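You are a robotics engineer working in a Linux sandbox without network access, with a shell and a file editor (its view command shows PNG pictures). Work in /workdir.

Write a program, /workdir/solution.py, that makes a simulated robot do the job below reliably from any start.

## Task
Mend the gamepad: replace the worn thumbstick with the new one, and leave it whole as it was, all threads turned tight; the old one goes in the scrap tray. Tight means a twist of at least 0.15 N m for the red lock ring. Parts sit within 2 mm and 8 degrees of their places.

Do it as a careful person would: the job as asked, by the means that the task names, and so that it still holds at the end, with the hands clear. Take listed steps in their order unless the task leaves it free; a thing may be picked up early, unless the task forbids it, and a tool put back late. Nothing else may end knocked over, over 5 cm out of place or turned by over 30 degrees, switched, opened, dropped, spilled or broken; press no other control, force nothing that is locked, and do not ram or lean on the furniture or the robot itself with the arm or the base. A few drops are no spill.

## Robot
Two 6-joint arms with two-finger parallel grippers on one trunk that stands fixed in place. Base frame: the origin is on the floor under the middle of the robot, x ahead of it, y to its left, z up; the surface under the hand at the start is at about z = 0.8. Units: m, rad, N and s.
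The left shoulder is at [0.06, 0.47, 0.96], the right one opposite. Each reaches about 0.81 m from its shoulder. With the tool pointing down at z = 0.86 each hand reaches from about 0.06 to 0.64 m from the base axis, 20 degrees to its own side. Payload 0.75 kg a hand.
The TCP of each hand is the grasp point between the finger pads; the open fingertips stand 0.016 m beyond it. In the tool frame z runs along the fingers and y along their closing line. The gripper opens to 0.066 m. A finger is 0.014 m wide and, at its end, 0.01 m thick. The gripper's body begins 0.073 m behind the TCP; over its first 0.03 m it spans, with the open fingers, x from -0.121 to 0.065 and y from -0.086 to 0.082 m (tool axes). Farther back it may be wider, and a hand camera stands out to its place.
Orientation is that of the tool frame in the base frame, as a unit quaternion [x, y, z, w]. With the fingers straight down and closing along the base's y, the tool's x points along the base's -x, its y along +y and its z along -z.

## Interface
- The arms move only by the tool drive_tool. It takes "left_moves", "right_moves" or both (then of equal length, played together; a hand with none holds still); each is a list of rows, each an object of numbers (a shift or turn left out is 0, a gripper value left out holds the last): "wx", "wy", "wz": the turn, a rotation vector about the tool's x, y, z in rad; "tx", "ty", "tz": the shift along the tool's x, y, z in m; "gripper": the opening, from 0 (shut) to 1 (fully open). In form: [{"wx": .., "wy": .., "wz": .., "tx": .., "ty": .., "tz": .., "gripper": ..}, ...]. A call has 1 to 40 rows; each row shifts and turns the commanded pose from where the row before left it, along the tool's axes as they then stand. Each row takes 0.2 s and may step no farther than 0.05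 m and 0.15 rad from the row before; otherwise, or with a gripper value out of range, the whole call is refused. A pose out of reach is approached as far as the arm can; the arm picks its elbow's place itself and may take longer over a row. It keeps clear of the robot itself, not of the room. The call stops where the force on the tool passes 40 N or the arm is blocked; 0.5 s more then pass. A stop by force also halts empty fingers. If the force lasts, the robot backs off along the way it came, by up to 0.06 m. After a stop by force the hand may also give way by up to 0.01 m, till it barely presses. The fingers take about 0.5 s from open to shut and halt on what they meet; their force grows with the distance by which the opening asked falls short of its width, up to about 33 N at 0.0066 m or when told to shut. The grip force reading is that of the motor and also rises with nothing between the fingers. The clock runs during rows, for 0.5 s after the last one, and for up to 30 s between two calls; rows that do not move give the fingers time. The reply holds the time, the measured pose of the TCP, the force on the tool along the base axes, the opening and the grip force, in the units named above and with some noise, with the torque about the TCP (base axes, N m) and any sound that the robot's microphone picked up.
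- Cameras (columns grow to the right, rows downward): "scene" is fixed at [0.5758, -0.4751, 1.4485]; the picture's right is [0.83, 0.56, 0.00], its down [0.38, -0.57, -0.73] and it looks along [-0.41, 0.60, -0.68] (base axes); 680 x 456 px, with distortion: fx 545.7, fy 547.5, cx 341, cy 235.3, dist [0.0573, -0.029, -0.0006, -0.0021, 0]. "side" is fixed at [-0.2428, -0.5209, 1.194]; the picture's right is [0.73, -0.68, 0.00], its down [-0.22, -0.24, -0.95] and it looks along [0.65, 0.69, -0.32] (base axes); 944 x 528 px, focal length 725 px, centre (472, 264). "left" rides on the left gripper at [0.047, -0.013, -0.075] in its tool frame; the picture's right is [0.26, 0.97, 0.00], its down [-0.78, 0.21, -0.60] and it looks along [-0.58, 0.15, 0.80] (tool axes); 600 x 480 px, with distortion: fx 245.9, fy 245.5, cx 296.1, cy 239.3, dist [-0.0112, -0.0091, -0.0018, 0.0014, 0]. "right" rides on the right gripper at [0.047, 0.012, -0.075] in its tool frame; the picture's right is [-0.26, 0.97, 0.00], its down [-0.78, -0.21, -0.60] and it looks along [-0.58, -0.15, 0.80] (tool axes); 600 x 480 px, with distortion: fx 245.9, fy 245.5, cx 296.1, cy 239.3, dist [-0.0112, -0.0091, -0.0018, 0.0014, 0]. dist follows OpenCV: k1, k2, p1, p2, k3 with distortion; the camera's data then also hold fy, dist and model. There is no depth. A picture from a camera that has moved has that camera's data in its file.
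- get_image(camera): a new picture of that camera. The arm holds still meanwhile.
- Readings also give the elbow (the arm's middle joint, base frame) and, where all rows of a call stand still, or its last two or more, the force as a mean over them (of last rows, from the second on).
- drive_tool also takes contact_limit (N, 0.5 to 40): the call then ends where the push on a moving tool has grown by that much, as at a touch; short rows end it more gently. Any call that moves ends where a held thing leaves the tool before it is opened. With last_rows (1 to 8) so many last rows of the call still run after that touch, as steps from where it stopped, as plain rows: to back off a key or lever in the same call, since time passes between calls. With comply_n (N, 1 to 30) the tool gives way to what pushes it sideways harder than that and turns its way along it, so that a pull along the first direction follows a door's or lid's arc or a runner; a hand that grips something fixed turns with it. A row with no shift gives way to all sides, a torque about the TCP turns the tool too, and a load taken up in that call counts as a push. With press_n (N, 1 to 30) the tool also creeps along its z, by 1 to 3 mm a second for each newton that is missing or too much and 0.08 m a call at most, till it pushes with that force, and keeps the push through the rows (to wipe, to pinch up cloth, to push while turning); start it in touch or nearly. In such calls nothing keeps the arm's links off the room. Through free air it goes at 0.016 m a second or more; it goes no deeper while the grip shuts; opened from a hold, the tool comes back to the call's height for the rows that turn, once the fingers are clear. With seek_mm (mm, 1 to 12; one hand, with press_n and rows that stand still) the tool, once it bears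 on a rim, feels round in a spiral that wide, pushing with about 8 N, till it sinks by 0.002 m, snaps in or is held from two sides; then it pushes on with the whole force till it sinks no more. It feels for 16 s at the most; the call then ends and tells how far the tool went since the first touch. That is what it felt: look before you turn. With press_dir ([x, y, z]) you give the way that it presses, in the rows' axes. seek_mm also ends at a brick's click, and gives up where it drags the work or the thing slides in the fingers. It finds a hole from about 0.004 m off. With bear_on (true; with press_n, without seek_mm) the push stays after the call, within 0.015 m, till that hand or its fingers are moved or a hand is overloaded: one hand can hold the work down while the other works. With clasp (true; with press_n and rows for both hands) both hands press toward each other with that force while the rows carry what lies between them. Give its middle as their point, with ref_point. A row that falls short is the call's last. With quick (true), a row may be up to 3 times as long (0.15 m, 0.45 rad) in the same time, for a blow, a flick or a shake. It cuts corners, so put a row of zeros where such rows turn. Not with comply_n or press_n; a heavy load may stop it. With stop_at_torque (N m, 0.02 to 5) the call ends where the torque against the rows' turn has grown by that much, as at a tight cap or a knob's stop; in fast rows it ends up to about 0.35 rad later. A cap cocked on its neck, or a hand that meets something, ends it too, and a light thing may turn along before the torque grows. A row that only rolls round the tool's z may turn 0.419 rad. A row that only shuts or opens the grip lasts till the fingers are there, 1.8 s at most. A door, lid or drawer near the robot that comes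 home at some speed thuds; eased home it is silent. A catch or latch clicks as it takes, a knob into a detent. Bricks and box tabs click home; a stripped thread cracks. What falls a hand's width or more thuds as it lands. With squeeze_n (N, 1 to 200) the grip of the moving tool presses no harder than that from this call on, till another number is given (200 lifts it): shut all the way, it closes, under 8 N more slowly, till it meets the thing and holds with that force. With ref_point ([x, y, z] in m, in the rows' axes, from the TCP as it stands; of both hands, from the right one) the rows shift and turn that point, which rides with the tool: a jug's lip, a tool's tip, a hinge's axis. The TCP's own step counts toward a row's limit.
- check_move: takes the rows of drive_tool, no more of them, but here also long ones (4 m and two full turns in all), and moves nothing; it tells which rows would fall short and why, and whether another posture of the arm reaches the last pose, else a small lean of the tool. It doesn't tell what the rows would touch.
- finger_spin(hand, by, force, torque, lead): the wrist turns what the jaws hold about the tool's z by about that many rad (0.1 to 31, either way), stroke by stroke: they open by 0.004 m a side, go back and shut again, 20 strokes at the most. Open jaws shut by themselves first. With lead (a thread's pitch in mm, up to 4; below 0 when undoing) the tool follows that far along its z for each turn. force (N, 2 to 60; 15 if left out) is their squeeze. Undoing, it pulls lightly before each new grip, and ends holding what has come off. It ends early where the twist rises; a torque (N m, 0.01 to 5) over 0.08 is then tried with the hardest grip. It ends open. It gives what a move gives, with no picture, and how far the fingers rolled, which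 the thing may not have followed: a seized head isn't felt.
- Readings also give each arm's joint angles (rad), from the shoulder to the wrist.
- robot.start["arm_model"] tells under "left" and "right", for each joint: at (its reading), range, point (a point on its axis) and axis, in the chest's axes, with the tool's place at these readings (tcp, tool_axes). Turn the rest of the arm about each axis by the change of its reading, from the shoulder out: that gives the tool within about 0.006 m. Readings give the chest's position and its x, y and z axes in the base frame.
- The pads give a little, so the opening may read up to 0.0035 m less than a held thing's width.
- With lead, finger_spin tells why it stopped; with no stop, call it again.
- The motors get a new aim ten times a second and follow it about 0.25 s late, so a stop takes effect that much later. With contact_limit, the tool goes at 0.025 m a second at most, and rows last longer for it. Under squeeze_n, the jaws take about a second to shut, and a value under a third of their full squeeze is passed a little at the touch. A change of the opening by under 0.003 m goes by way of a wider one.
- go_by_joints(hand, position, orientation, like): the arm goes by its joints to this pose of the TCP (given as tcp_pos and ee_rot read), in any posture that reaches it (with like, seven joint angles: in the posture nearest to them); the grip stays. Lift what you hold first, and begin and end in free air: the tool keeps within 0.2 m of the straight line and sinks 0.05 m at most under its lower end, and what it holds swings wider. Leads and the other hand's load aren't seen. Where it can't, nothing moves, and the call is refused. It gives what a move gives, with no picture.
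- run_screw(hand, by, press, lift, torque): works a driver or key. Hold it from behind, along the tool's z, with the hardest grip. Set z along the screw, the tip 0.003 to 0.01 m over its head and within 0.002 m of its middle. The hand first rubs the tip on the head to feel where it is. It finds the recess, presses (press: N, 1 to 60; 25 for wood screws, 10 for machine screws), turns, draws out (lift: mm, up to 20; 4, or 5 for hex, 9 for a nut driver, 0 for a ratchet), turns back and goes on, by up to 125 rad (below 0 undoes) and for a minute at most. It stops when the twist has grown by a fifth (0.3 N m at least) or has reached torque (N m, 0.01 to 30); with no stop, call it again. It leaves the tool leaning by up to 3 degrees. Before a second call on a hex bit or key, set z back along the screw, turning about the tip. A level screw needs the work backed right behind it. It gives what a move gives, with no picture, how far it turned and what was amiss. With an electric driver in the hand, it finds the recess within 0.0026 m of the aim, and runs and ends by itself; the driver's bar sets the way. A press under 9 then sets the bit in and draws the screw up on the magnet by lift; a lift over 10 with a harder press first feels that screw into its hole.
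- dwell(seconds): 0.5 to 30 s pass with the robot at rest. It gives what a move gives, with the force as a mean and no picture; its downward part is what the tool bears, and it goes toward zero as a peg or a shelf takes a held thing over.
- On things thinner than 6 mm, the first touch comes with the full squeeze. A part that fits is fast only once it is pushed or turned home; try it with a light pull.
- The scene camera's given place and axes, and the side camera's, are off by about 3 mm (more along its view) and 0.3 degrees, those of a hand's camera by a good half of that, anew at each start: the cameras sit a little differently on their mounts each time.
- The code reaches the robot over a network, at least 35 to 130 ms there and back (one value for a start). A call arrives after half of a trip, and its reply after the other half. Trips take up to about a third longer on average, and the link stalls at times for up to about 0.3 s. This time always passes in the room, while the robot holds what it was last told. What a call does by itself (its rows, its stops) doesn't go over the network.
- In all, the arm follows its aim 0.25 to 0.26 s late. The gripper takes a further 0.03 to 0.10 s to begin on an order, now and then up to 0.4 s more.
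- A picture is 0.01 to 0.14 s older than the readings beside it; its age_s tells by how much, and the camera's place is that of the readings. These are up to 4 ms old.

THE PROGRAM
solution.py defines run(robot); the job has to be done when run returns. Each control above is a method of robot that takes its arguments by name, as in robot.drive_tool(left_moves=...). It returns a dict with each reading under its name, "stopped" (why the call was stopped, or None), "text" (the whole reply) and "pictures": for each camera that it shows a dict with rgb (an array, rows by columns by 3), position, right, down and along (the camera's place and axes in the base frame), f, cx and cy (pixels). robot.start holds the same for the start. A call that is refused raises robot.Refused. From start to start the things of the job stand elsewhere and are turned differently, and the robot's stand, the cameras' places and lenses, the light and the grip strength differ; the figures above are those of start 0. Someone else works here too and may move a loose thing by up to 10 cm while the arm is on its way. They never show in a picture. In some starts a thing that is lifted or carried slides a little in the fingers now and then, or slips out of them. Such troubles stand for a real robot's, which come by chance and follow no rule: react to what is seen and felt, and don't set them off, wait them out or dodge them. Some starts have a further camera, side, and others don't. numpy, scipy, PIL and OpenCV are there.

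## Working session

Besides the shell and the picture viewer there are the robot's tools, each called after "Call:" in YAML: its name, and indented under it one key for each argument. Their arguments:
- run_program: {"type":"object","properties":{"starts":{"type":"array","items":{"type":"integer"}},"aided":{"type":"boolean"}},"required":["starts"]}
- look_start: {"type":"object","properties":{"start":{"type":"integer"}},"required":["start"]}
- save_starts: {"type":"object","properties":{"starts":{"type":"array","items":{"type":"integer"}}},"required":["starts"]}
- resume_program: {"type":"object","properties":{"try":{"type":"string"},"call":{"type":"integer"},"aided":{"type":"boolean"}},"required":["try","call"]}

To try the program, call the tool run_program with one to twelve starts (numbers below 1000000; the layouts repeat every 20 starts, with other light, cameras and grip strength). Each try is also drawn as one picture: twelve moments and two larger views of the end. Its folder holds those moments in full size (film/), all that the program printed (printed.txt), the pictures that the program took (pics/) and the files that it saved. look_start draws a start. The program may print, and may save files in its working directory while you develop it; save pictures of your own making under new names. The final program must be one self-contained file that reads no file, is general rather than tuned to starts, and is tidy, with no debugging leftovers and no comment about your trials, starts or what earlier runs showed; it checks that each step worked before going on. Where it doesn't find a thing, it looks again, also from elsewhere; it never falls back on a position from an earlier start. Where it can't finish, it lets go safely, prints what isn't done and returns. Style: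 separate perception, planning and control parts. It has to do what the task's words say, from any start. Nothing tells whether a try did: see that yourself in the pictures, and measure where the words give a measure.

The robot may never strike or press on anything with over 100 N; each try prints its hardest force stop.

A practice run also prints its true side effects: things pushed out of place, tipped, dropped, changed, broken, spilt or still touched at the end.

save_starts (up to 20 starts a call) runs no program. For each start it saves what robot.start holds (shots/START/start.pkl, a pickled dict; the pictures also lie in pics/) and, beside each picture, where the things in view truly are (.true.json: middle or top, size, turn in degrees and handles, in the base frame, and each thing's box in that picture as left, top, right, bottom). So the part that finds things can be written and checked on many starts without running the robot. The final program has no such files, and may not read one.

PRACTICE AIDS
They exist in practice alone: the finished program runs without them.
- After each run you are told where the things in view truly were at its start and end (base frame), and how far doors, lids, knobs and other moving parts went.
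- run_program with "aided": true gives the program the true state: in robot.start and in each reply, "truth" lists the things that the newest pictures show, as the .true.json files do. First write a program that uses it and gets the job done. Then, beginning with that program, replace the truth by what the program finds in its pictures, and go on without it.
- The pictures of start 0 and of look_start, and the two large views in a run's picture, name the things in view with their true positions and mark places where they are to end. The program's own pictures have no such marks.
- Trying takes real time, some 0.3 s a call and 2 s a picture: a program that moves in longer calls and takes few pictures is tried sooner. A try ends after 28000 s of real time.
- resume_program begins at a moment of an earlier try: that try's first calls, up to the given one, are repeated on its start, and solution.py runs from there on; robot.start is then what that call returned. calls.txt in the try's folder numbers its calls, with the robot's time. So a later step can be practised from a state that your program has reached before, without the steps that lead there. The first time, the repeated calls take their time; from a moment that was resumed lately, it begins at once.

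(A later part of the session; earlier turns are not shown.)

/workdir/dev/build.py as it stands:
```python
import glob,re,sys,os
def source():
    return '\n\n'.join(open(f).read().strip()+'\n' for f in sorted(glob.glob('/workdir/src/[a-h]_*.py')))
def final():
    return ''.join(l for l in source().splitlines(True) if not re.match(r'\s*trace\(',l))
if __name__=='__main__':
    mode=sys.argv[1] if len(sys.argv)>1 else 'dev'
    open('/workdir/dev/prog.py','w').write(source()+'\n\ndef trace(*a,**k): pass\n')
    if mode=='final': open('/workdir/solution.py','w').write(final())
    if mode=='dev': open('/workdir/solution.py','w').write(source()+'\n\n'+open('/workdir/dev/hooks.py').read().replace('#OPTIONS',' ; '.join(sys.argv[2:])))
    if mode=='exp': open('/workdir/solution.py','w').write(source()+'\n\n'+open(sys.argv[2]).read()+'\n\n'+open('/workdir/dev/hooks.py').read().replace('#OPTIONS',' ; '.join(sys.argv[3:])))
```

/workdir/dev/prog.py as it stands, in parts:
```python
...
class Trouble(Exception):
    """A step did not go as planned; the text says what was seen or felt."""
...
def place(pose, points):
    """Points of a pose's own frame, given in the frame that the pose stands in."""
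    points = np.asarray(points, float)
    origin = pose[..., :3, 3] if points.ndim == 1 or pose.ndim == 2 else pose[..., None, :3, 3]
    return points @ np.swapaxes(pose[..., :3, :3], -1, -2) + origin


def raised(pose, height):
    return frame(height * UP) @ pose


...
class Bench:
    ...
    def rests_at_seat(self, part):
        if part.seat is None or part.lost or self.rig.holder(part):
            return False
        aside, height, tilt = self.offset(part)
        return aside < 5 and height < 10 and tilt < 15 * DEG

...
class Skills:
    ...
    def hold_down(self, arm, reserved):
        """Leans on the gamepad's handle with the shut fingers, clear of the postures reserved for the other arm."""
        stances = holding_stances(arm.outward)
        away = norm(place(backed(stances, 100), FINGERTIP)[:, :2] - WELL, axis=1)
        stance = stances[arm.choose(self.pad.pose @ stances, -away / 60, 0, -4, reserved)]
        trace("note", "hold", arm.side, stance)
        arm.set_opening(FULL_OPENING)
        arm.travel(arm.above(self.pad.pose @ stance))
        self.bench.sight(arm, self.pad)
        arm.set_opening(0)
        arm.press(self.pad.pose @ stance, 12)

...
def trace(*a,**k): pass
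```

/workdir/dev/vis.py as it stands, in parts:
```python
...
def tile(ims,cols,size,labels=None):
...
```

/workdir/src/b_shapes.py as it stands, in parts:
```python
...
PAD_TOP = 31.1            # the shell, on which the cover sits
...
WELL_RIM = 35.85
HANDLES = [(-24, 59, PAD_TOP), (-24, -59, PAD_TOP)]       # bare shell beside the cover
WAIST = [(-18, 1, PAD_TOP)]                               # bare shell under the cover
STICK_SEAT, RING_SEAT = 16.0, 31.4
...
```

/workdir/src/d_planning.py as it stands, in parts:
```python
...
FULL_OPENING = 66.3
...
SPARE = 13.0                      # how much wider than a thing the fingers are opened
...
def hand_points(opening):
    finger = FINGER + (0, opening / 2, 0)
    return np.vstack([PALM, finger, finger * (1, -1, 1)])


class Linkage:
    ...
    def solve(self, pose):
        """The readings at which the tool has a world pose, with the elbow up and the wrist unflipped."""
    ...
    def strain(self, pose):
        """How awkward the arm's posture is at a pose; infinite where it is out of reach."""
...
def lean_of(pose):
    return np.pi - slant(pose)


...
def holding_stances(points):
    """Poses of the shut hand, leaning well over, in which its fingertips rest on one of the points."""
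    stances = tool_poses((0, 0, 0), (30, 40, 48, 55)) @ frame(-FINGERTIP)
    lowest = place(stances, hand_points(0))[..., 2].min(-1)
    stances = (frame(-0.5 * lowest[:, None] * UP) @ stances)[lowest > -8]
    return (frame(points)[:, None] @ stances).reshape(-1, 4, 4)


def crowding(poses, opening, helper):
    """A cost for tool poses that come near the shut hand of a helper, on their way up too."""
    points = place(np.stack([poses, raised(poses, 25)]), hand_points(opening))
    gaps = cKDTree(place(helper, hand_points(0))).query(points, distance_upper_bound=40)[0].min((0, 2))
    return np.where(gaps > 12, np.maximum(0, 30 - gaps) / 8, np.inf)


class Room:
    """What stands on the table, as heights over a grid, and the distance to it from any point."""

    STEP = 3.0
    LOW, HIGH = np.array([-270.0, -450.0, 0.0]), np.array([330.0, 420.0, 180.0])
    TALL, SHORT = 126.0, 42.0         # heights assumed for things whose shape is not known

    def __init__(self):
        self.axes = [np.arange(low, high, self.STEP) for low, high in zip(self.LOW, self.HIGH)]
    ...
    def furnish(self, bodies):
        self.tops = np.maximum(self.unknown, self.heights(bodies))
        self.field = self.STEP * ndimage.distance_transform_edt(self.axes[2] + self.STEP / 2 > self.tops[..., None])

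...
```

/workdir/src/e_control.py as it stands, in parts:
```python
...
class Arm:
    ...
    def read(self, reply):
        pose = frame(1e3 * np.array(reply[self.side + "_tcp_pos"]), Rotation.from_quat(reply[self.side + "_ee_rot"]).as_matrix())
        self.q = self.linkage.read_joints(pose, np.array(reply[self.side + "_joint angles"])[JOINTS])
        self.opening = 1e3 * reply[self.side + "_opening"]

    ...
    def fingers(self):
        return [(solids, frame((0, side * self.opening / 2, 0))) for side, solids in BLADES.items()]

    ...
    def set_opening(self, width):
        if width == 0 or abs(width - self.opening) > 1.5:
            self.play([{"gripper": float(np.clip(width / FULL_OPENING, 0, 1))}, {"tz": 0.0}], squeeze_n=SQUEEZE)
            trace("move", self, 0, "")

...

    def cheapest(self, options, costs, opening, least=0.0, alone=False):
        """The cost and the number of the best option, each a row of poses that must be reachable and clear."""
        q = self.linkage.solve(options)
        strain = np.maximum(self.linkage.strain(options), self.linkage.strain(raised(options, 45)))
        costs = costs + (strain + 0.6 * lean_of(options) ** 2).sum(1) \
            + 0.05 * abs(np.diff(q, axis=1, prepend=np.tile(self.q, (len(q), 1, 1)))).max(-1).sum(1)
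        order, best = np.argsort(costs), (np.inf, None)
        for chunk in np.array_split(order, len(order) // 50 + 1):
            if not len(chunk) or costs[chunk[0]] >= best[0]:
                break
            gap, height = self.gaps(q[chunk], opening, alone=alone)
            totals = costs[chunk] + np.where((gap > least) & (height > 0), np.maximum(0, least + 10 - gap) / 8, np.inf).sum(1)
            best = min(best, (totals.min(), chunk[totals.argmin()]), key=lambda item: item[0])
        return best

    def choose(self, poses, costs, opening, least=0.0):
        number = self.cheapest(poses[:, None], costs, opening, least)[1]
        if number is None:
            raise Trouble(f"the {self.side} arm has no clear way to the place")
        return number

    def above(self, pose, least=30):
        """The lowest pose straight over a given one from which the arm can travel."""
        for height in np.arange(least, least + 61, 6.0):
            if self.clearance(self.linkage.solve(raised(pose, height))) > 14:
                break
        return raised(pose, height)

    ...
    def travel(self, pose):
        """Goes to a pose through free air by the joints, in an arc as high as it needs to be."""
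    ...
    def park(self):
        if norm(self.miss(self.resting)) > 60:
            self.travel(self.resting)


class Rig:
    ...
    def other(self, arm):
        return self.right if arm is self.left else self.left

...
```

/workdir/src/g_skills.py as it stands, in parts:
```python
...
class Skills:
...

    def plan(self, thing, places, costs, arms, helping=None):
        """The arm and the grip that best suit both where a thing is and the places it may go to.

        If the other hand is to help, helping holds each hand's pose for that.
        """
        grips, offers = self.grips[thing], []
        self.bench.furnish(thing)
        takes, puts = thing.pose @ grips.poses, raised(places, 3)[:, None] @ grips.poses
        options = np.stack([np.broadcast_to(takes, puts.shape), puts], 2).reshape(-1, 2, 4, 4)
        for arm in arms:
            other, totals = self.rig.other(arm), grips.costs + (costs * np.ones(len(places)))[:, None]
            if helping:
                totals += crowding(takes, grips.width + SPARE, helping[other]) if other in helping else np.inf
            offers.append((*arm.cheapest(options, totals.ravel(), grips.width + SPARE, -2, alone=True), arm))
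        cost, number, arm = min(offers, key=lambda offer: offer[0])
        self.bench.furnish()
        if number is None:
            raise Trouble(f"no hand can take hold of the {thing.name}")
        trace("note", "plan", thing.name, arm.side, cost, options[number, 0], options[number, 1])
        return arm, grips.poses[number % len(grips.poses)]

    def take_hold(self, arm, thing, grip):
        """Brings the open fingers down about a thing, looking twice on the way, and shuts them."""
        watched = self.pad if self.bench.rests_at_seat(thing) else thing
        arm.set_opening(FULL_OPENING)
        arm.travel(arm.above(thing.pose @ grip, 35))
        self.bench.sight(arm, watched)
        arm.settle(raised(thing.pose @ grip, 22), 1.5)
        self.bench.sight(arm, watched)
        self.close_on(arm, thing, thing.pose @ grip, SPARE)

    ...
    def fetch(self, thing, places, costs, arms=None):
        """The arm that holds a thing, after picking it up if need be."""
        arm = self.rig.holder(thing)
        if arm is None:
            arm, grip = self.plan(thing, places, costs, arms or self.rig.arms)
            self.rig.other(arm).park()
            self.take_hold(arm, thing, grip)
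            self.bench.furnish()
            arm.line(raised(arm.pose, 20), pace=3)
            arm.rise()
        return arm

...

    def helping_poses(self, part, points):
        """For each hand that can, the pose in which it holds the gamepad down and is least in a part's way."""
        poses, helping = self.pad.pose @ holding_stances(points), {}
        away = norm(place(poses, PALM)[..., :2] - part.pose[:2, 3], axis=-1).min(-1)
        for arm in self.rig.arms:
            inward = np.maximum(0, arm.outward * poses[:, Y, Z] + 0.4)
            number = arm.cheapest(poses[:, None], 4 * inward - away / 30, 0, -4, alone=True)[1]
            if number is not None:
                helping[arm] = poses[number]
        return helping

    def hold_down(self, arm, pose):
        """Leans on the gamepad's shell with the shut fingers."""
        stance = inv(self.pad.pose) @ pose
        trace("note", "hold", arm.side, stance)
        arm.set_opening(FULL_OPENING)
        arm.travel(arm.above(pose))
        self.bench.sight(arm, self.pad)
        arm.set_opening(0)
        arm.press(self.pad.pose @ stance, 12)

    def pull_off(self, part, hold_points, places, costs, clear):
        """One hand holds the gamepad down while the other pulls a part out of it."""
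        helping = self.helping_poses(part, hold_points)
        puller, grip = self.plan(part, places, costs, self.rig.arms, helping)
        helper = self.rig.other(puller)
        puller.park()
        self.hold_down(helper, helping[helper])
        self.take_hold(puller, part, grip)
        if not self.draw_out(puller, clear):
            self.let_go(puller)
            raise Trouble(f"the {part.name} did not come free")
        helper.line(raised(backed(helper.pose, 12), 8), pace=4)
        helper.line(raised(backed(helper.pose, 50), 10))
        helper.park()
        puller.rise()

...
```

```bash
cd /workdir; python - <<'EOF'
s=open('/workdir/src/d_planning.py').read()
a=s.index('def crowding'); b=s.index('class Room')
s=s[:a]+'''def crowding(pose, opening, helpers):
    """Costs for poses of a helper's shut hand that come near a hand at a pose, or on its way up from there."""
    points = place(np.array([pose, raised(pose, 25)]), hand_points(opening)).reshape(-1, 3)
    gaps = cKDTree(points).query(place(helpers, hand_points(0)), distance_upper_bound=35)[0].min(-1)
    return np.where(gaps > 12, np.maximum(0, 32 - gaps) / 6, np.inf)


'''+s[b:]
open('/workdir/src/d_planning.py','w').write(s)

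s=open('/workdir/src/e_control.py').read()
a=s.index('    def cheapest('); b=s.index('    def choose(')
s=s[:a]+'''    def effort(self, poses):
        """Costs of poses for their lean and the arm's posture; infinite where they can't be reached from above."""
        return np.maximum(self.linkage.strain(poses), self.linkage.strain(raised(poses, 45))) + 0.6 * lean_of(poses) ** 2

    def tightness(self, q, opening, least, alone):
        """Costs of postures for a lack of room; infinite where there is less than the least."""
        gap, height = self.gaps(q, opening, alone=alone)
        return np.where((gap > least) & (height > 0), np.maximum(0, least + 10 - gap) / 8, np.inf)

    def cheapest(self, options, costs, opening, least=0.0, alone=False):
        """The cost and the number of the best option, each a row of poses that must be reachable and clear."""
        q = self.linkage.solve(options)
        ways = abs(np.diff(q, axis=1, prepend=np.tile(self.q, (len(q), 1, 1)))).max(-1)
        costs = costs + (self.effort(options) + 0.05 * ways).sum(1)
        order, best = np.argsort(costs), (np.inf, None)
        for chunk in np.array_split(order, len(order) // 50 + 1):
            if not len(chunk) or costs[chunk[0]] >= best[0]:
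                break
            totals = costs[chunk] + self.tightness(q[chunk], opening, least, alone).sum(1)
            best = min(best, (totals.min(), chunk[totals.argmin()]), key=lambda item: item[0])
        return best

'''+s[b:]
open('/workdir/src/e_control.py','w').write(s)

s=open('/workdir/src/g_skills.py').read()
a=s.index('    def plan('); b=s.index('    def take_hold(')
s=s[:a]+'''    def plan(self, thing, places, costs, surcharges):
        """The arm and the number of the grip that best suit both where a thing is and the places it may go to.

        surcharges holds the arms that may be used, each with a further cost for its grips.
        """
        grips, offers = self.grips[thing], []
        self.bench.furnish(thing)
        takes, puts = thing.pose @ grips.poses, raised(places, 3)[:, None] @ grips.poses
        options = np.stack([np.broadcast_to(takes, puts.shape), puts], 2).reshape(-1, 2, 4, 4)
        for arm, surcharge in surcharges.items():
            totals = grips.costs + surcharge + (costs * np.ones(len(places)))[:, None]
            offers.append((*arm.cheapest(options, totals.ravel(), grips.width + SPARE, -2, alone=True), arm))
        cost, number, arm = min(offers, key=lambda offer: offer[0])
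        self.bench.furnish()
        if number is None:
            raise Trouble(f"no hand can take hold of the {thing.name}")
        trace("note", "plan", thing.name, arm.side, cost, options[number, 0], options[number, 1])
        return arm, number % len(grips.poses)

'''+s[b:]
s=s.replace('''            arm, grip = self.plan(thing, places, costs, arms or self.rig.arms)
            self.rig.other(arm).park()
            self.take_hold(arm, thing, grip)
''','''            arm, number = self.plan(thing, places, costs, dict.fromkeys(arms or self.rig.arms, 0.0))
            self.rig.other(arm).park()
            self.take_hold(arm, thing, self.grips[thing].poses[number])
''')
a=s.index('    def helping_poses('); b=s.index('    def hold_down(')
s=s[:a]+'''    def help_for(self, puller, part, stances):
        """For each grip on a part, the costs of the stances in which the other hand could hold the gamepad down."""
        helper, grips, poses = self.rig.other(puller), self.grips[part], self.pad.pose @ stances
        costs = helper.effort(poses) / 2
        within = np.isfinite(costs)
        costs[within] += helper.tightness(helper.linkage.solve(poses[within]), 0, -4, alone=True)
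        table = np.full((len(grips.poses), len(poses)), np.inf)
        for row, take in zip(table, part.pose @ grips.poses):
            if np.isfinite(puller.effort(take)) and within.any():
                row[within] = costs[within] + crowding(take, grips.width + SPARE, poses[within])
        return table

'''+s[b:]
s=s.replace('''    def hold_down(self, arm, pose):
        """Leans on the gamepad's shell with the shut fingers."""
        stance = inv(self.pad.pose) @ pose
''','''    def hold_down(self, arm, stance):
        """Leans on the gamepad's shell with the shut fingers."""
''').replace("arm.travel(arm.above(pose))","arm.travel(arm.above(self.pad.pose @ stance))")
s=s.replace('''        helping = self.helping_poses(part, hold_points)
        puller, grip = self.plan(part, places, costs, self.rig.arms, helping)
        helper = self.rig.other(puller)
        puller.park()
        self.hold_down(helper, helping[helper])
        self.take_hold(puller, part, grip)
''','''        self.bench.furnish()
        stances = holding_stances(hold_points)
        helps = {arm: self.help_for(arm, part, stances) for arm in self.rig.arms}
        puller, number = self.plan(part, places, costs, {arm: table.min(1) for arm, table in helps.items()})
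        helper = self.rig.other(puller)
        puller.park()
        self.hold_down(helper, stances[helps[puller][number].argmin()])
        self.take_hold(puller, part, self.grips[part].poses[number])
''')
open('/workdir/src/g_skills.py','w').write(s)
s=open('/workdir/src/b_shapes.py').read()
s=s.replace("HANDLES = [(-24, 59, PAD_TOP), (-24, -59, PAD_TOP)]       # bare shell beside the cover\nWAIST = [(-18, 1, PAD_TOP)]                               # bare","HANDLES = [(-27, 61, PAD_TOP), (-27, -61, PAD_TOP)]       # bare shell beside the cover\nWAIST = [(-18, 1, PAD_TOP)]                               # bare")
open('/workdir/src/b_shapes.py','w').write(s)
EOF
(python dev/fake.py 3 6 4 13 0 > /tmp/f1.txt &  python dev/fake.py 12 8 17 19 14 > /tmp/f2.txt; wait); cat /tmp/f1.txt /tmp/f2.txt | grep -v "plan lock\|plan new\|cover left 0"
```

```text
layout 3 cpu 32
  plan cover left 4.5 lean 0/0 to [ -6. 150.  24.]
  hold right lean 55 z [ 71.  41. -57.] x [-50. -29. -82.] at [-37. -67.  45.]
  plan worn thumbstick left 4.7 lean 30/30 to [ -31. -241.   48.]
  hold right lean 48 z [ 37.  64. -67.] x [ 14. -75. -64.] at [-24.  -7.  47.]
   r gap 2 h 26 bad True in steer/line
   r gap 2 h 26 bad True in press/line
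   l gap -10 h 64 bad False in settle/line
   l gap -3 h 44 bad False in draw_out/line
layout 6 cpu 50
  plan cover left 3.0 lean 0/0 to [114.  90.  24.]
  hold right lean 55 z [ 41.  71. -57.] x [-68. -18. -71.] at [-31. -72.  46.]
  plan worn thumbstick right 2.4 lean 30/30 to [ -31. -249.   52.]
  hold left lean 40 z [ -0. -64. -77.] x [ -0. -77.  64.] at [-27.  74.  43.]
   r gap -3 h 44 bad False in draw_out/line
layout 4 cpu 34
  plan cover left 2.7 lean 0/0 to [-18. 174.  24.]
  hold right lean 55 z [  0.  82. -57.] x [ 50. -50. -71.] at [-29. -72.  46.]
  plan worn thumbstick right 2.3 lean 30/30 to [ -31. -249.   52.]
  hold left lean 48 z [  0. -74. -67.] x [-100.   -0.   -0.] at [-24.  73.  43.]
   r gap -3 h 44 bad False in draw_out/line
layout 13 cpu 40
  plan cover left 4.0 lean 0/0 to [ -6. 174.  24.]
  hold right lean 55 z [  0.  82. -57.] x [-50. -50. -71.] at [-25. -72.  46.]
  plan worn thumbstick right 2.2 lean 30/30 to [ -31. -249.   52.]
  hold left lean 48 z [  0. -74. -67.] x [-100.   -0.   -0.] at [-24.  73.  43.]
   r gap -3 h 44 bad False in draw_out/line
layout 0 cpu 40
  plan cover left 2.7 lean 0/0 to [-42. 174.  24.]
  hold right lean 55 z [  0.  82. -57.] x [ 50. -50. -71.] at [-29. -72.  46.]
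  plan worn thumbstick right 2.4 lean 30/30 to [ -31. -255.   48.]
  hold left lean 48 z [  0. -74. -67.] x [-100.   -0.   -0.] at [-24.  73.  43.]
   r gap -3 h 44 bad False in draw_out/line
layout 12 cpu 56
  plan cover left 2.8 lean 0/0 to [-18. 174.  24.]
  hold right lean 55 z [  0.  82. -57.] x [ 50. -50. -71.] at [-29. -72.  46.]
   r gap 1 h 17 bad True in steer/line
   r gap 1 h 17 bad True in press/line
  plan worn thumbstick right 2.2 lean 30/30 to [ -31. -249.   52.]
  hold left lean 48 z [  0. -74. -67.] x [-100.   -0.   -0.] at [-24.  73.  43.]
   r gap -3 h 44 bad False in draw_out/line
layout 8 cpu 46
  plan cover left 3.5 lean 0/0 to [-42. 210.  24.]
  hold right lean 55 z [  0.  82. -57.] x [ 50. -50. -71.] at [-29. -72.  46.]
   r gap -0 h 17 bad True in steer/line
   r gap -0 h 17 bad True in press/line
  plan worn thumbstick right 2.2 lean 30/30 to [ -31. -249.   52.]
  hold left lean 48 z [ -0. -74. -67.] x [100.  -0.  -0.] at [-30.  73.  43.]
   r gap -3 h 44 bad False in draw_out/line
layout 17 cpu 41
  plan cover left 4.1 lean 0/0 to [114. 150.  24.]
  hold right lean 55 z [  0.  82. -57.] x [-50. -50. -71.] at [-25. -72.  46.]
  plan worn thumbstick right 2.3 lean 30/30 to [ -31. -249.   52.]
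  hold left lean 48 z [ -0. -74. -67.] x [100.  -0.  -0.] at [-30.  73.  43.]
   r gap -3 h 44 bad False in draw_out/line
layout 19 cpu 34
  plan cover left 3.3 lean 0/0 to [ -6. 150.  24.]
  hold right lean 55 z [  0.  82. -57.] x [ 50. -50. -71.] at [-29. -72.  46.]
   r gap -5 h 17 bad False in steer/line
   r gap -5 h 17 bad False in press/line
  plan worn thumbstick right 2.3 lean 30/30 to [ -31. -249.   52.]
  hold left lean 48 z [  0. -74. -67.] x [-100.   -0.   -0.] at [-24.  73.  43.]
   r gap -3 h 44 bad False in draw_out/line
layout 14 cpu 38
  plan cover left 2.8 lean 0/0 to [114. 150.  24.]
  hold right lean 55 z [  0.  82. -57.] x [ 50. -50. -71.] at [-29. -72.  46.]
  plan worn thumbstick left 4.3 lean 30/30 to [ -31. -241.   48.]
  hold right lean 48 z [ 37.  64. -67.] x [-92.  14. -37.] at [-21. -10.  45.]
   l gap -3 h 44 bad False in draw_out/line
```

```bash
cd /workdir; python - <<'EOF'
s=open('/workdir/src/g_skills.py').read()
s=s.replace('''        watched = self.pad if self.bench.rests_at_seat(thing) else thing
        arm.set_opening(FULL_OPENING)
''','''        watched = self.pad if self.bench.rests_at_seat(thing) else thing
        arm.set_opening(FULL_OPENING if watched is thing else self.grips[thing].width + SPARE)
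''')
open('/workdir/src/g_skills.py','w').write(s)
EOF
cat > dev/tr.sh <<'EOF'
#!/bin/bash
# tr.sh run stage [m]  : key lines (or with moves) of a stage
f=$(ls -d /workdir/runs/$1*|head -1)/trace.txt
if [ "$3" = m ]; then awk -v s="$2" '/=====/{f=($3==s)} f' $f | grep -v ' pic ' | cut -c1-${4:-135}
else awk -v s="$2" '/=====/{if($3==s)f=1} f' $f | grep -E '=====|TRUTH|HEARD|drawn|offset|put |plan|TROUBLE|twist|pressed|find|Error' | cut -c1-130; fi
EOF
chmod +x dev/tr.sh; python dev/build.py dev
```

```text
(no output)
```

Call:
run_program:
  starts: [0,14,17,3]
  aided: true

```text
start 0: the program ran to its end; ended at 602 s after 422 calls; force stops 0; side effects: pad stick is still touched; picture: runs/034_start0/film.png
truly, at the start (base frame, m): new thumbstick middle [0.384, 0.216, 0.82], turned 3.0 degrees; red lock ring middle [0.363, 0.121, 0.835], turned -90.0 degrees; black oval cover middle [0.363, 0.095, 0.837], turned -90.0 degrees; worn thumbstick middle [0.363, 0.121, 0.836], turned -90.0 degrees; pad scrap top [0.332, -0.153, 0.804], turned -90.0 degrees; spare part block middle [0.325, -0.057, 0.806], turned -90.0 degrees; scrap tray middle [0.332, -0.153, 0.811], turned -90.0 degrees; white gamepad middle [0.367, 0.095, 0.826], turned -90.0 degrees; repair card middle [0.444, -0.117, 0.85], turned -97.0 degrees; white trackball middle [0.47, 0.285, 0.818], turned -114.0 degrees; blue parts tray middle [0.47, 0.285, 0.808], turned -114.0 degrees; kitchen scale tare button middle [0.564, 0.335, 0.819], slid to -0.0 (shut 0.0, open 0.002); grey resin ball cup middle [0.67, 0.22, 0.806], turned -90.0 degrees; steel parts dish middle [0.6, -0.13, 0.821], turned -90.0 degrees; kitchen scale middle [0.65, 0.39, 0.809], turned -90.0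 degrees; cell tester key middle [0.688, 0.092, 0.818], slid to -0.0 (shut 0.0, open 0.002)
truly, at the end (base frame, m): new thumbstick middle [0.364, 0.118, 0.849], turned -2.0 degrees; red lock ring middle [0.335, 0.255, 0.804], turned 80.0 degrees; black oval cover middle [0.49, 0.136, 0.806], turned -90.0 degrees; worn thumbstick middle [0.33, -0.15, 0.824], turned -110.0 degrees; pad scrap top [0.332, -0.153, 0.804], turned -90.0 degrees; white gamepad middle [0.367, 0.094, 0.826], turned -90.0 degrees; white trackball middle [0.47, 0.285, 0.818], turned -114.0 degrees; spare part block middle [0.325, -0.057, 0.806], turned -90.0 degrees; blue parts tray middle [0.47, 0.285, 0.808], turned -114.0 degrees; repair card middle [0.444, -0.117, 0.85], turned -97.0 degrees; scrap tray middle [0.332, -0.153, 0.811], turned -90.0 degrees; kitchen scale tare button middle [0.564, 0.335, 0.819], slid to -0.0 (shut 0.0, open 0.002); grey resin ball cup middle [0.67, 0.22, 0.806], turned -90.0 degrees; cell tester key middle [0.688, 0.092, 0.818], slid to -0.0 (shut 0.0, open 0.002); white battery cell middle [0.679, 0.0, 0.807], turned -90.0 degrees; top drawer middle [0.438, 0.03, 0.537], slid to 0.0 (shut 0.0, open 0.315)
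truly, parts that move: kitchen scale tare button slides from 0 (shut) to 2 (open) mm: -0 at the start, -0 to -0 on the way, -0 at the end; cell tester key slides from 0 (shut) to 2 (open) mm: -0 at the start, -0 to -0 on the way, -0 at the end; sprung contact slides from 0 (shut) to 5 (open) mm: -0 at the start, -0 to -0 on the way, -0 at the end; top drawer slides from 0 (shut) to 315 (open) mm: 0 at the start, 0 to 0 on the way, 0 at the end
plug stick: the new thumbstick is not where it was
plug stick: the new thumbstick stuck 15 mm over its place
Traceback (most recent call last):
  File "solution.py", line 1807, in run
    try: _run(_L)
         ~~~~^^^^
  File "solution.py", line 1734, in run
    job.run()
    ~~~~~~~^^
  File "solution.py", line 1725, in run
    self.attempt(step, 2)
    ~~~~~~~~~~~~^^^^^^^^^
  File "solution.py", line 1719, in attempt
    raise Trouble("too many tries")
<run_path>.Trouble: too many tries
calls 422 pics 75 real 967 cpu 92 sim 601.9

start 14: the program ran to its end; ended at 722 s after 515 calls; force stops 0; side effects: none; picture: runs/034_start14/film.png
truly, at the start (base frame, m): new thumbstick middle [0.267, 0.079, 0.82], turned 32.0 degrees; red lock ring middle [0.363, 0.221, 0.835], turned -90.0 degrees; black oval cover middle [0.363, 0.195, 0.837], turned -90.0 degrees; worn thumbstick middle [0.363, 0.221, 0.836], turned -90.0 degrees; pad scrap top [0.332, -0.053, 0.804], turned -90.0 degrees; spare part block middle [0.325, 0.043, 0.806], turned -90.0 degrees; scrap tray middle [0.332, -0.053, 0.811], turned -90.0 degrees; repair card middle [0.452, -0.012, 0.85], turned -91.0 degrees; white trackball middle [0.383, 0.401, 0.818], turned -115.0 degrees; blue parts tray middle [0.383, 0.401, 0.808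], turned -115.0 degrees; white gamepad middle [0.367, 0.195, 0.826], turned -90.0 degrees; kitchen scale tare button middle [0.564, 0.435, 0.819], slid to -0.0 (shut 0.0, open 0.002); steel parts dish middle [0.6, -0.03, 0.821], turned -90.0 degrees; grey resin ball cup middle [0.67, 0.32, 0.806], turned -90.0 degrees; kitchen scale middle [0.65, 0.49, 0.809], turned -90.0 degrees; cell tester key middle [0.688, 0.192, 0.818], slid to -0.0 (shut 0.0, open 0.002)
truly, at the end (base frame, m): new thumbstick middle [0.364, 0.22, 0.836], turned 89.0 degrees; red lock ring middle [0.364, 0.22, 0.837], turned 106.0 degrees; black oval cover middle [0.363, 0.194, 0.838], turned -90.0 degrees; worn thumbstick middle [0.321, -0.069, 0.814], turned -56.0 degrees; pad scrap top [0.329, -0.056, 0.804], turned -90.0 degrees; white trackball middle [0.383, 0.401, 0.818], turned -115.0 degrees; blue parts tray middle [0.383, 0.401, 0.808], turned -115.0 degrees; white gamepad middle [0.367, 0.194, 0.826], turned -91.0 degrees; scrap tray middle [0.329, -0.056, 0.811], turned -90.0 degrees; spare part block middle [0.325, 0.043, 0.806], turned -90.0 degrees
truly, parts that move: kitchen scale tare button slides from 0 (shut) to 2 (open) mm: -0 at the start, -0 to -0 on the way, -0 at the end; cell tester key slides from 0 (shut) to 2 (open) mm: -0 at the start, -0 to -0 on the way, -0 at the end; sprung contact slides from 0 (shut) to 5 (open) mm: -0 at the start, -0 to -0 on the way, -0 at the end; second drawer slides from 0 (shut) to 315 (open) mm: 0 at the start, 0 to 0 on the way, 0 at the end
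calls 515 pics 78 real 1172 cpu 106 sim 721.9

start 17: the program ran to its end; ended at 371 s after 217 calls; force stops 0; side effects: pad body was pushed out of place; pad body is still touched; pad worn is still touched; picture: runs/034_start17/film.png
truly, at the start (base frame, m): new thumbstick middle [0.415, -0.062, 0.82], turned 47.0 degrees; red lock ring middle [0.313, 0.021, 0.835], turned -90.0 degrees; black oval cover middle [0.313, -0.005, 0.837], turned -90.0 degrees; worn thumbstick middle [0.313, 0.021, 0.836], turned -90.0 degrees; pad scrap top [0.282, -0.253, 0.804], turned -90.0 degrees; white trackball middle [0.353, 0.219, 0.818], turned -110.0 degrees; white gamepad middle [0.317, -0.005, 0.826], turned -90.0 degrees; blue parts tray middle [0.353, 0.219, 0.808], turned -110.0 degrees; repair card middle [0.404, -0.214, 0.85], turned -93.0 degrees; spare part block middle [0.275, -0.157, 0.806], turned -90.0 degrees; scrap tray middle [0.282, -0.253, 0.811], turned -90.0 degrees; kitchen scale tare button middle [0.514, 0.235, 0.819], slid to -0.0 (shut 0.0, open 0.002); steel parts dish middle [0.55, -0.23, 0.821], turned -90.0 degrees; grey resin ball cup middle [0.62, 0.12, 0.806], turned -90.0 degrees; kitchen scale middle [0.6, 0.29, 0.809], turned -90.0 degrees; cell tester key middle [0.638, -0.008, 0.818], slid to -0.0 (shut 0.0, open 0.002)
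truly, at the end (base frame, m): new thumbstick middle [0.415, -0.062, 0.82], turned 47.0 degrees; red lock ring middle [0.32, 0.143, 0.804], turned 50.0 degrees; black oval cover middle [0.441, 0.083, 0.806], turned -90.0 degrees; worn thumbstick middle [0.316, 0.02, 0.889], turned -92.0 degrees; pad scrap top [0.282, -0.253, 0.804], turned -90.0 degrees; white gamepad middle [0.318, -0.007, 0.875], turned -94.0 degrees; white trackball middle [0.353, 0.219, 0.818], turned -110.0 degrees; blue parts tray middle [0.353, 0.219, 0.808], turned -110.0 degrees; spare part block middle [0.275, -0.157, 0.806], turned -90.0 degrees; repair card middle [0.404, -0.214, 0.85], turned -93.0 degrees; kitchen scale tare button middle [0.514, 0.235, 0.819], slid to -0.0 (shut 0.0, open 0.002); scrap tray middle [0.282, -0.253, 0.811], turned -90.0 degrees; cell tester key middle [0.638, -0.008, 0.818], slid to -0.0 (shut 0.0, open 0.002); grey resin ball cup middle [0.62, 0.12, 0.806], turned -90.0 degrees; white battery cell middle [0.629, -0.1, 0.807], turned -90.0 degrees; steel parts dish middle [0.55, -0.23, 0.821], turned -90.0 degrees
truly, parts that move: kitchen scale tare button slides from 0 (shut) to 2 (open) mm: -0 at the start, -0 to -0 on the way, -0 at the end; cell tester key slides from 0 (shut) to 2 (open) mm: -0 at the start, -0 to -0 on the way, -0 at the end; left rear paddle slides from 0 (shut) to 1 (open) mm: -0 at the start, -0 to -0 on the way, -0 at the end; sprung contact slides from 0 (shut) to 5 (open) mm: -0 at the start, -0 to -0 on the way, -0 at the end
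scrap stick: the worn thumbstick is not seen between the fingers
scrap stick: the worn thumbstick is not seen between the fingers
Traceback (most recent call last):
  File "solution.py", line 1807, in run
    try: _run(_L)
         ~~~~^^^^
  File "solution.py", line 1734, in run
    job.run()
    ~~~~~~~^^
  File "solution.py", line 1725, in run
    self.attempt(step, 2)
    ~~~~~~~~~~~~^^^^^^^^^
  File "solution.py", line 1719, in attempt
    raise Trouble("too many tries")
<run_path>.Trouble: too many tries
calls 217 pics 36 real 587 cpu 82 sim 370.5

start 3: the program ran to its end; ended at 769 s after 533 calls; force stops 0; side effects: none; picture: runs/034_start3/film.png
truly, at the start (base frame, m): new thumbstick middle [0.387, 0.081, 0.82], turned 93.0 degrees; red lock ring middle [0.413, 0.221, 0.835], turned -90.0 degrees; black oval cover middle [0.413, 0.195, 0.837], turned -90.0 degrees; worn thumbstick middle [0.413, 0.221, 0.836], turned -90.0 degrees; pad scrap top [0.382, -0.053, 0.804], turned -90.0 degrees; spare part block middle [0.375, 0.043, 0.806], turned -90.0 degrees; scrap tray middle [0.382, -0.053, 0.811], turned -90.0 degrees; repair card middle [0.499, -0.013, 0.85], turned -92.0 degrees; white gamepad middle [0.417, 0.195, 0.826], turned -90.0 degrees; white trackball middle [0.52, 0.374, 0.818], turned -118.0 degrees; blue parts tray middle [0.52, 0.374, 0.808], turned -118.0 degrees; steel parts dish middle [0.65, -0.03, 0.821], turned -90.0 degrees; kitchen scale tare button middle [0.614, 0.435, 0.819], slid to -0.0 (shut 0.0, open 0.002)
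truly, at the end (base frame, m): new thumbstick middle [0.413, 0.221, 0.836], turned 87.0 degrees; red lock ring middle [0.414, 0.221, 0.836], turned 160.0 degrees; black oval cover middle [0.413, 0.195, 0.837], turned -91.0 degrees; worn thumbstick middle [0.381, -0.056, 0.824], turned -29.0 degrees; pad scrap top [0.382, -0.056, 0.804], turned -90.0 degrees; white gamepad middle [0.417, 0.194, 0.826], turned -92.0 degrees; white trackball middle [0.52, 0.374, 0.818], turned -118.0 degrees; blue parts tray middle [0.52, 0.374, 0.808], turned -118.0 degrees; kitchen scale tare button middle [0.614, 0.435, 0.819], slid to -0.0 (shut 0.0, open 0.002)
truly, parts that move: kitchen scale tare button slides from 0 (shut) to 2 (open) mm: -0 at the start, -0 to -0 on the way, -0 at the end; cell tester key slides from 0 (shut) to 2 (open) mm: -0 at the start, -0 to -0 on the way, -0 at the end; sprung contact slides from 0 (shut) to 5 (open) mm: -0 at the start, -0 to -0 on the way, -0 at the end; top drawer slides from 0 (shut) to 315 (open) mm: 0 at the start, 0 to 0 on the way, 0 at the end
calls 533 pics 87 real 1256 cpu 109 sim 769.3
```

```bash
cd /workdir; dev/tr.sh 034_start14 scrap_stick; echo; dev/tr.sh 034_start3 plug_stick
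```

```text
196 ===== scrap_stick
196 plan worn thumbstick left 4.45 [ 0.1 26.2 60.5] h90.1 s149.7 [ -30.1 -245.6   51.3] h149.6 s150.0
226 TRUTH worn thumbstick [ 0. 25. 36.] 0.00 1
227 HEARD pop
228 drawn 11.24 pad lifted 0.02
228 TRUTH worn thumbstick [-1. 25. 46.] 0.00 1
241 drawn 22.61 pad lifted -0.23
250 TRUTH worn thumbstick [ -29. -246.   33.] 29.00 3
259 put worn thumbstick height 3.69 [ 0.6 -2.8 -3.7]
259 TRUTH worn thumbstick [ -29. -250.   24.] 26.00 5
264 ===== plug_stick
264 plan new thumbstick left 0.05 [ -93.9 -118.5   32.2] h122.5 s179.5 [ 3.4 24.4 57.7] h-179.7 s179.8
283 TRUTH new thumbstick [ -95. -115.   20.] 122.00 0
295 TRUTH new thumbstick [ 0. 25. 51.] 180.00 2
307 put new thumbstick height 5.76 [ 0.4  1.2 -5.8]
307 TRUTH new thumbstick [ 0. 24. 42.] 180.00 2
310 offset 1.40 5.98 0.04
310 TRUTH new thumbstick [ 0. 24. 43.] 180.00 2
314 offset 1.46 6.79 0.05
314 TRUTH new thumbstick [ 0. 24. 43.] 180.00 2
326 HEARD snap
326 pressed 1.45 -0.60 0.05
329 offset 0.36 0.73 0.03
329 TRUTH new thumbstick [ 0. 26. 36.] 180.00 0
330 ===== screw_ring
330 plan lock ring left 0.13 [115.5 124.7  17.4] h164.4 s178.3 [-0.6 25.8 54.9] h135.3 s179.8
346 TRUTH lock ring [117. 124.   4.] 51.00 0
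379 TRUTH lock ring [ 1. 25. 56.] 186.00 1
396 TRUTH lock ring [ 0. 25. 43.] 187.00 1
405 put lock ring height 2.39 [ 0.1 -0.1 -2.4]
405 TRUTH lock ring [ 0. 26. 38.] 190.00 0
406 TRUTH lock ring [ 0. 26. 38.] -61.00 1
411 offset 0.35 1.13 0.02
411 TRUTH lock ring [ 0. 26. 37.] -60.00 0
420 TRUTH lock ring [ 0. 26. 37.] -60.00 0
422 twist 0.41
426 offset 0.29 0.62 0.02
426 TRUTH lock ring [ 1. 25. 37.] 196.00 0
427 ===== close_cover
427 plan cover left 0.07 [126.8  28.4  19.8] h-90.1 s179.4 [ 0.1 -0.5 56.4] h-90.7 s179.9
441 TRUTH cover [127.  28.   6.] 0.00 0
475 TRUTH cover [ 0. -2. 56.] -1.00 1
483 TRUTH cover [ 0. -1. 48.] -1.00 0
491 HEARD snap
493 put cover height 1.05 [ 0.1  0.7 -1.1]
493 TRUTH cover [ 0. -2. 38.] 1.00 1
494 HEARD pop
496 offset 0.41 1.55 0.01
496 TRUTH cover [ 0. -1. 38.] 0.00 0
500 offset 0.41 1.59 0.00
500 TRUTH cover [ 0. -1. 38.] 0.00 0
509 HEARD snap
510 HEARD pop
510 pressed 0.41 1.30 0.00
513 offset 0.23 1.53 0.00
513 TRUTH cover [ 0. -1. 38.] 0.00 0
514 ===== end

262 ===== plug_stick
262 plan new thumbstick left 0.49 [ -28.  -106.6   32.7] h-73.2 s164.6 [-1.6 32.3 57.1] h-90.1 s165.1
278 TRUTH new thumbstick [ -26. -117.   20.] 199.00 1
311 TRUTH new thumbstick [-1. 24. 53.] 179.00 2
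320 put new thumbstick height 7.41 [-0.2  0.1 -7.4]
320 TRUTH new thumbstick [ 0. 25. 43.] 179.00 2
323 offset 1.74 8.29 0.03
323 TRUTH new thumbstick [ 0. 25. 43.] 179.00 2
327 offset 1.43 7.37 0.06
327 TRUTH new thumbstick [ 0. 25. 43.] 179.00 2
339 HEARD snap
339 pressed 1.41 0.61 0.06
342 offset 0.01 0.57 0.04
342 TRUTH new thumbstick [-1. 26. 36.] 179.00 1
343 ===== screw_ring
343 plan lock ring left 0.04 [-29.1 147.6  18.2] h-56.9 s179.5 [-1.5 25.7 55.2] h-89.6 s179.5
361 TRUTH lock ring [-28. 147.   4.] 171.00 0
385 TRUTH lock ring [-1. 26. 57.] 176.00 2
392 TRUTH lock ring [-1. 25. 43.] 178.00 1
400 put lock ring height 2.49 [ 0.2 -0.1 -2.5]
400 TRUTH lock ring [ 0. 26. 38.] 178.00 0
401 TRUTH lock ring [ 1. 26. 37.] -83.00 0
407 offset 0.37 0.97 0.02
407 TRUTH lock ring [ 0. 26. 37.] -83.00 0
416 TRUTH lock ring [ 1. 26. 37.] -83.00 0
417 TRUTH lock ring [ 1. 26. 36.] 15.00 0
422 offset 0.41 -0.18 0.02
422 TRUTH lock ring [ 0. 26. 36.] 16.00 0
430 TRUTH lock ring [ 0. 27. 36.] 16.00 0
432 twist 0.24
433 twist 0.19
434 twist 0.21
435 twist 0.22
436 twist 0.24
437 twist 0.15
438 twist 0.22
439 twist 0.22
440 twist 0.23
441 twist 0.22
442 twist 0.24
443 twist 0.31
447 offset 0.51 -1.02 0.04
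447 TRUTH lock ring [ 1. 26. 36.] 250.00 0
448 ===== close_cover
448 plan cover left 0.16 [128.9   3.1  20.9] h-89.7 s179.7 [-0.6  0.6 56.6] h-91.9 s179.6
464 TRUTH cover [129.   2.   6.] 0.00 0
486 TRUTH cover [-1. -2. 56.] -2.00 1
504 TRUTH cover [ 0. -1. 47.] -2.00 0
507 HEARD snap
509 put cover height 0.10 [ 0.   0.  -0.1]
509 TRUTH cover [ 0. -1. 37.] -1.00 1
510 HEARD pop
512 offset 0.09 -0.20 0.02
512 TRUTH cover [ 0. -1. 37.] -1.00 0
516 offset 0.10 -0.35 0.02
516 TRUTH cover [ 0. -1. 37.] -1.00 0
523 HEARD snap
528 pressed 0.10 0.31 0.02
531 offset 0.05 -0.22 0.02
531 TRUTH cover [ 0.  0. 37.] -1.00 0
532 ===== end
```

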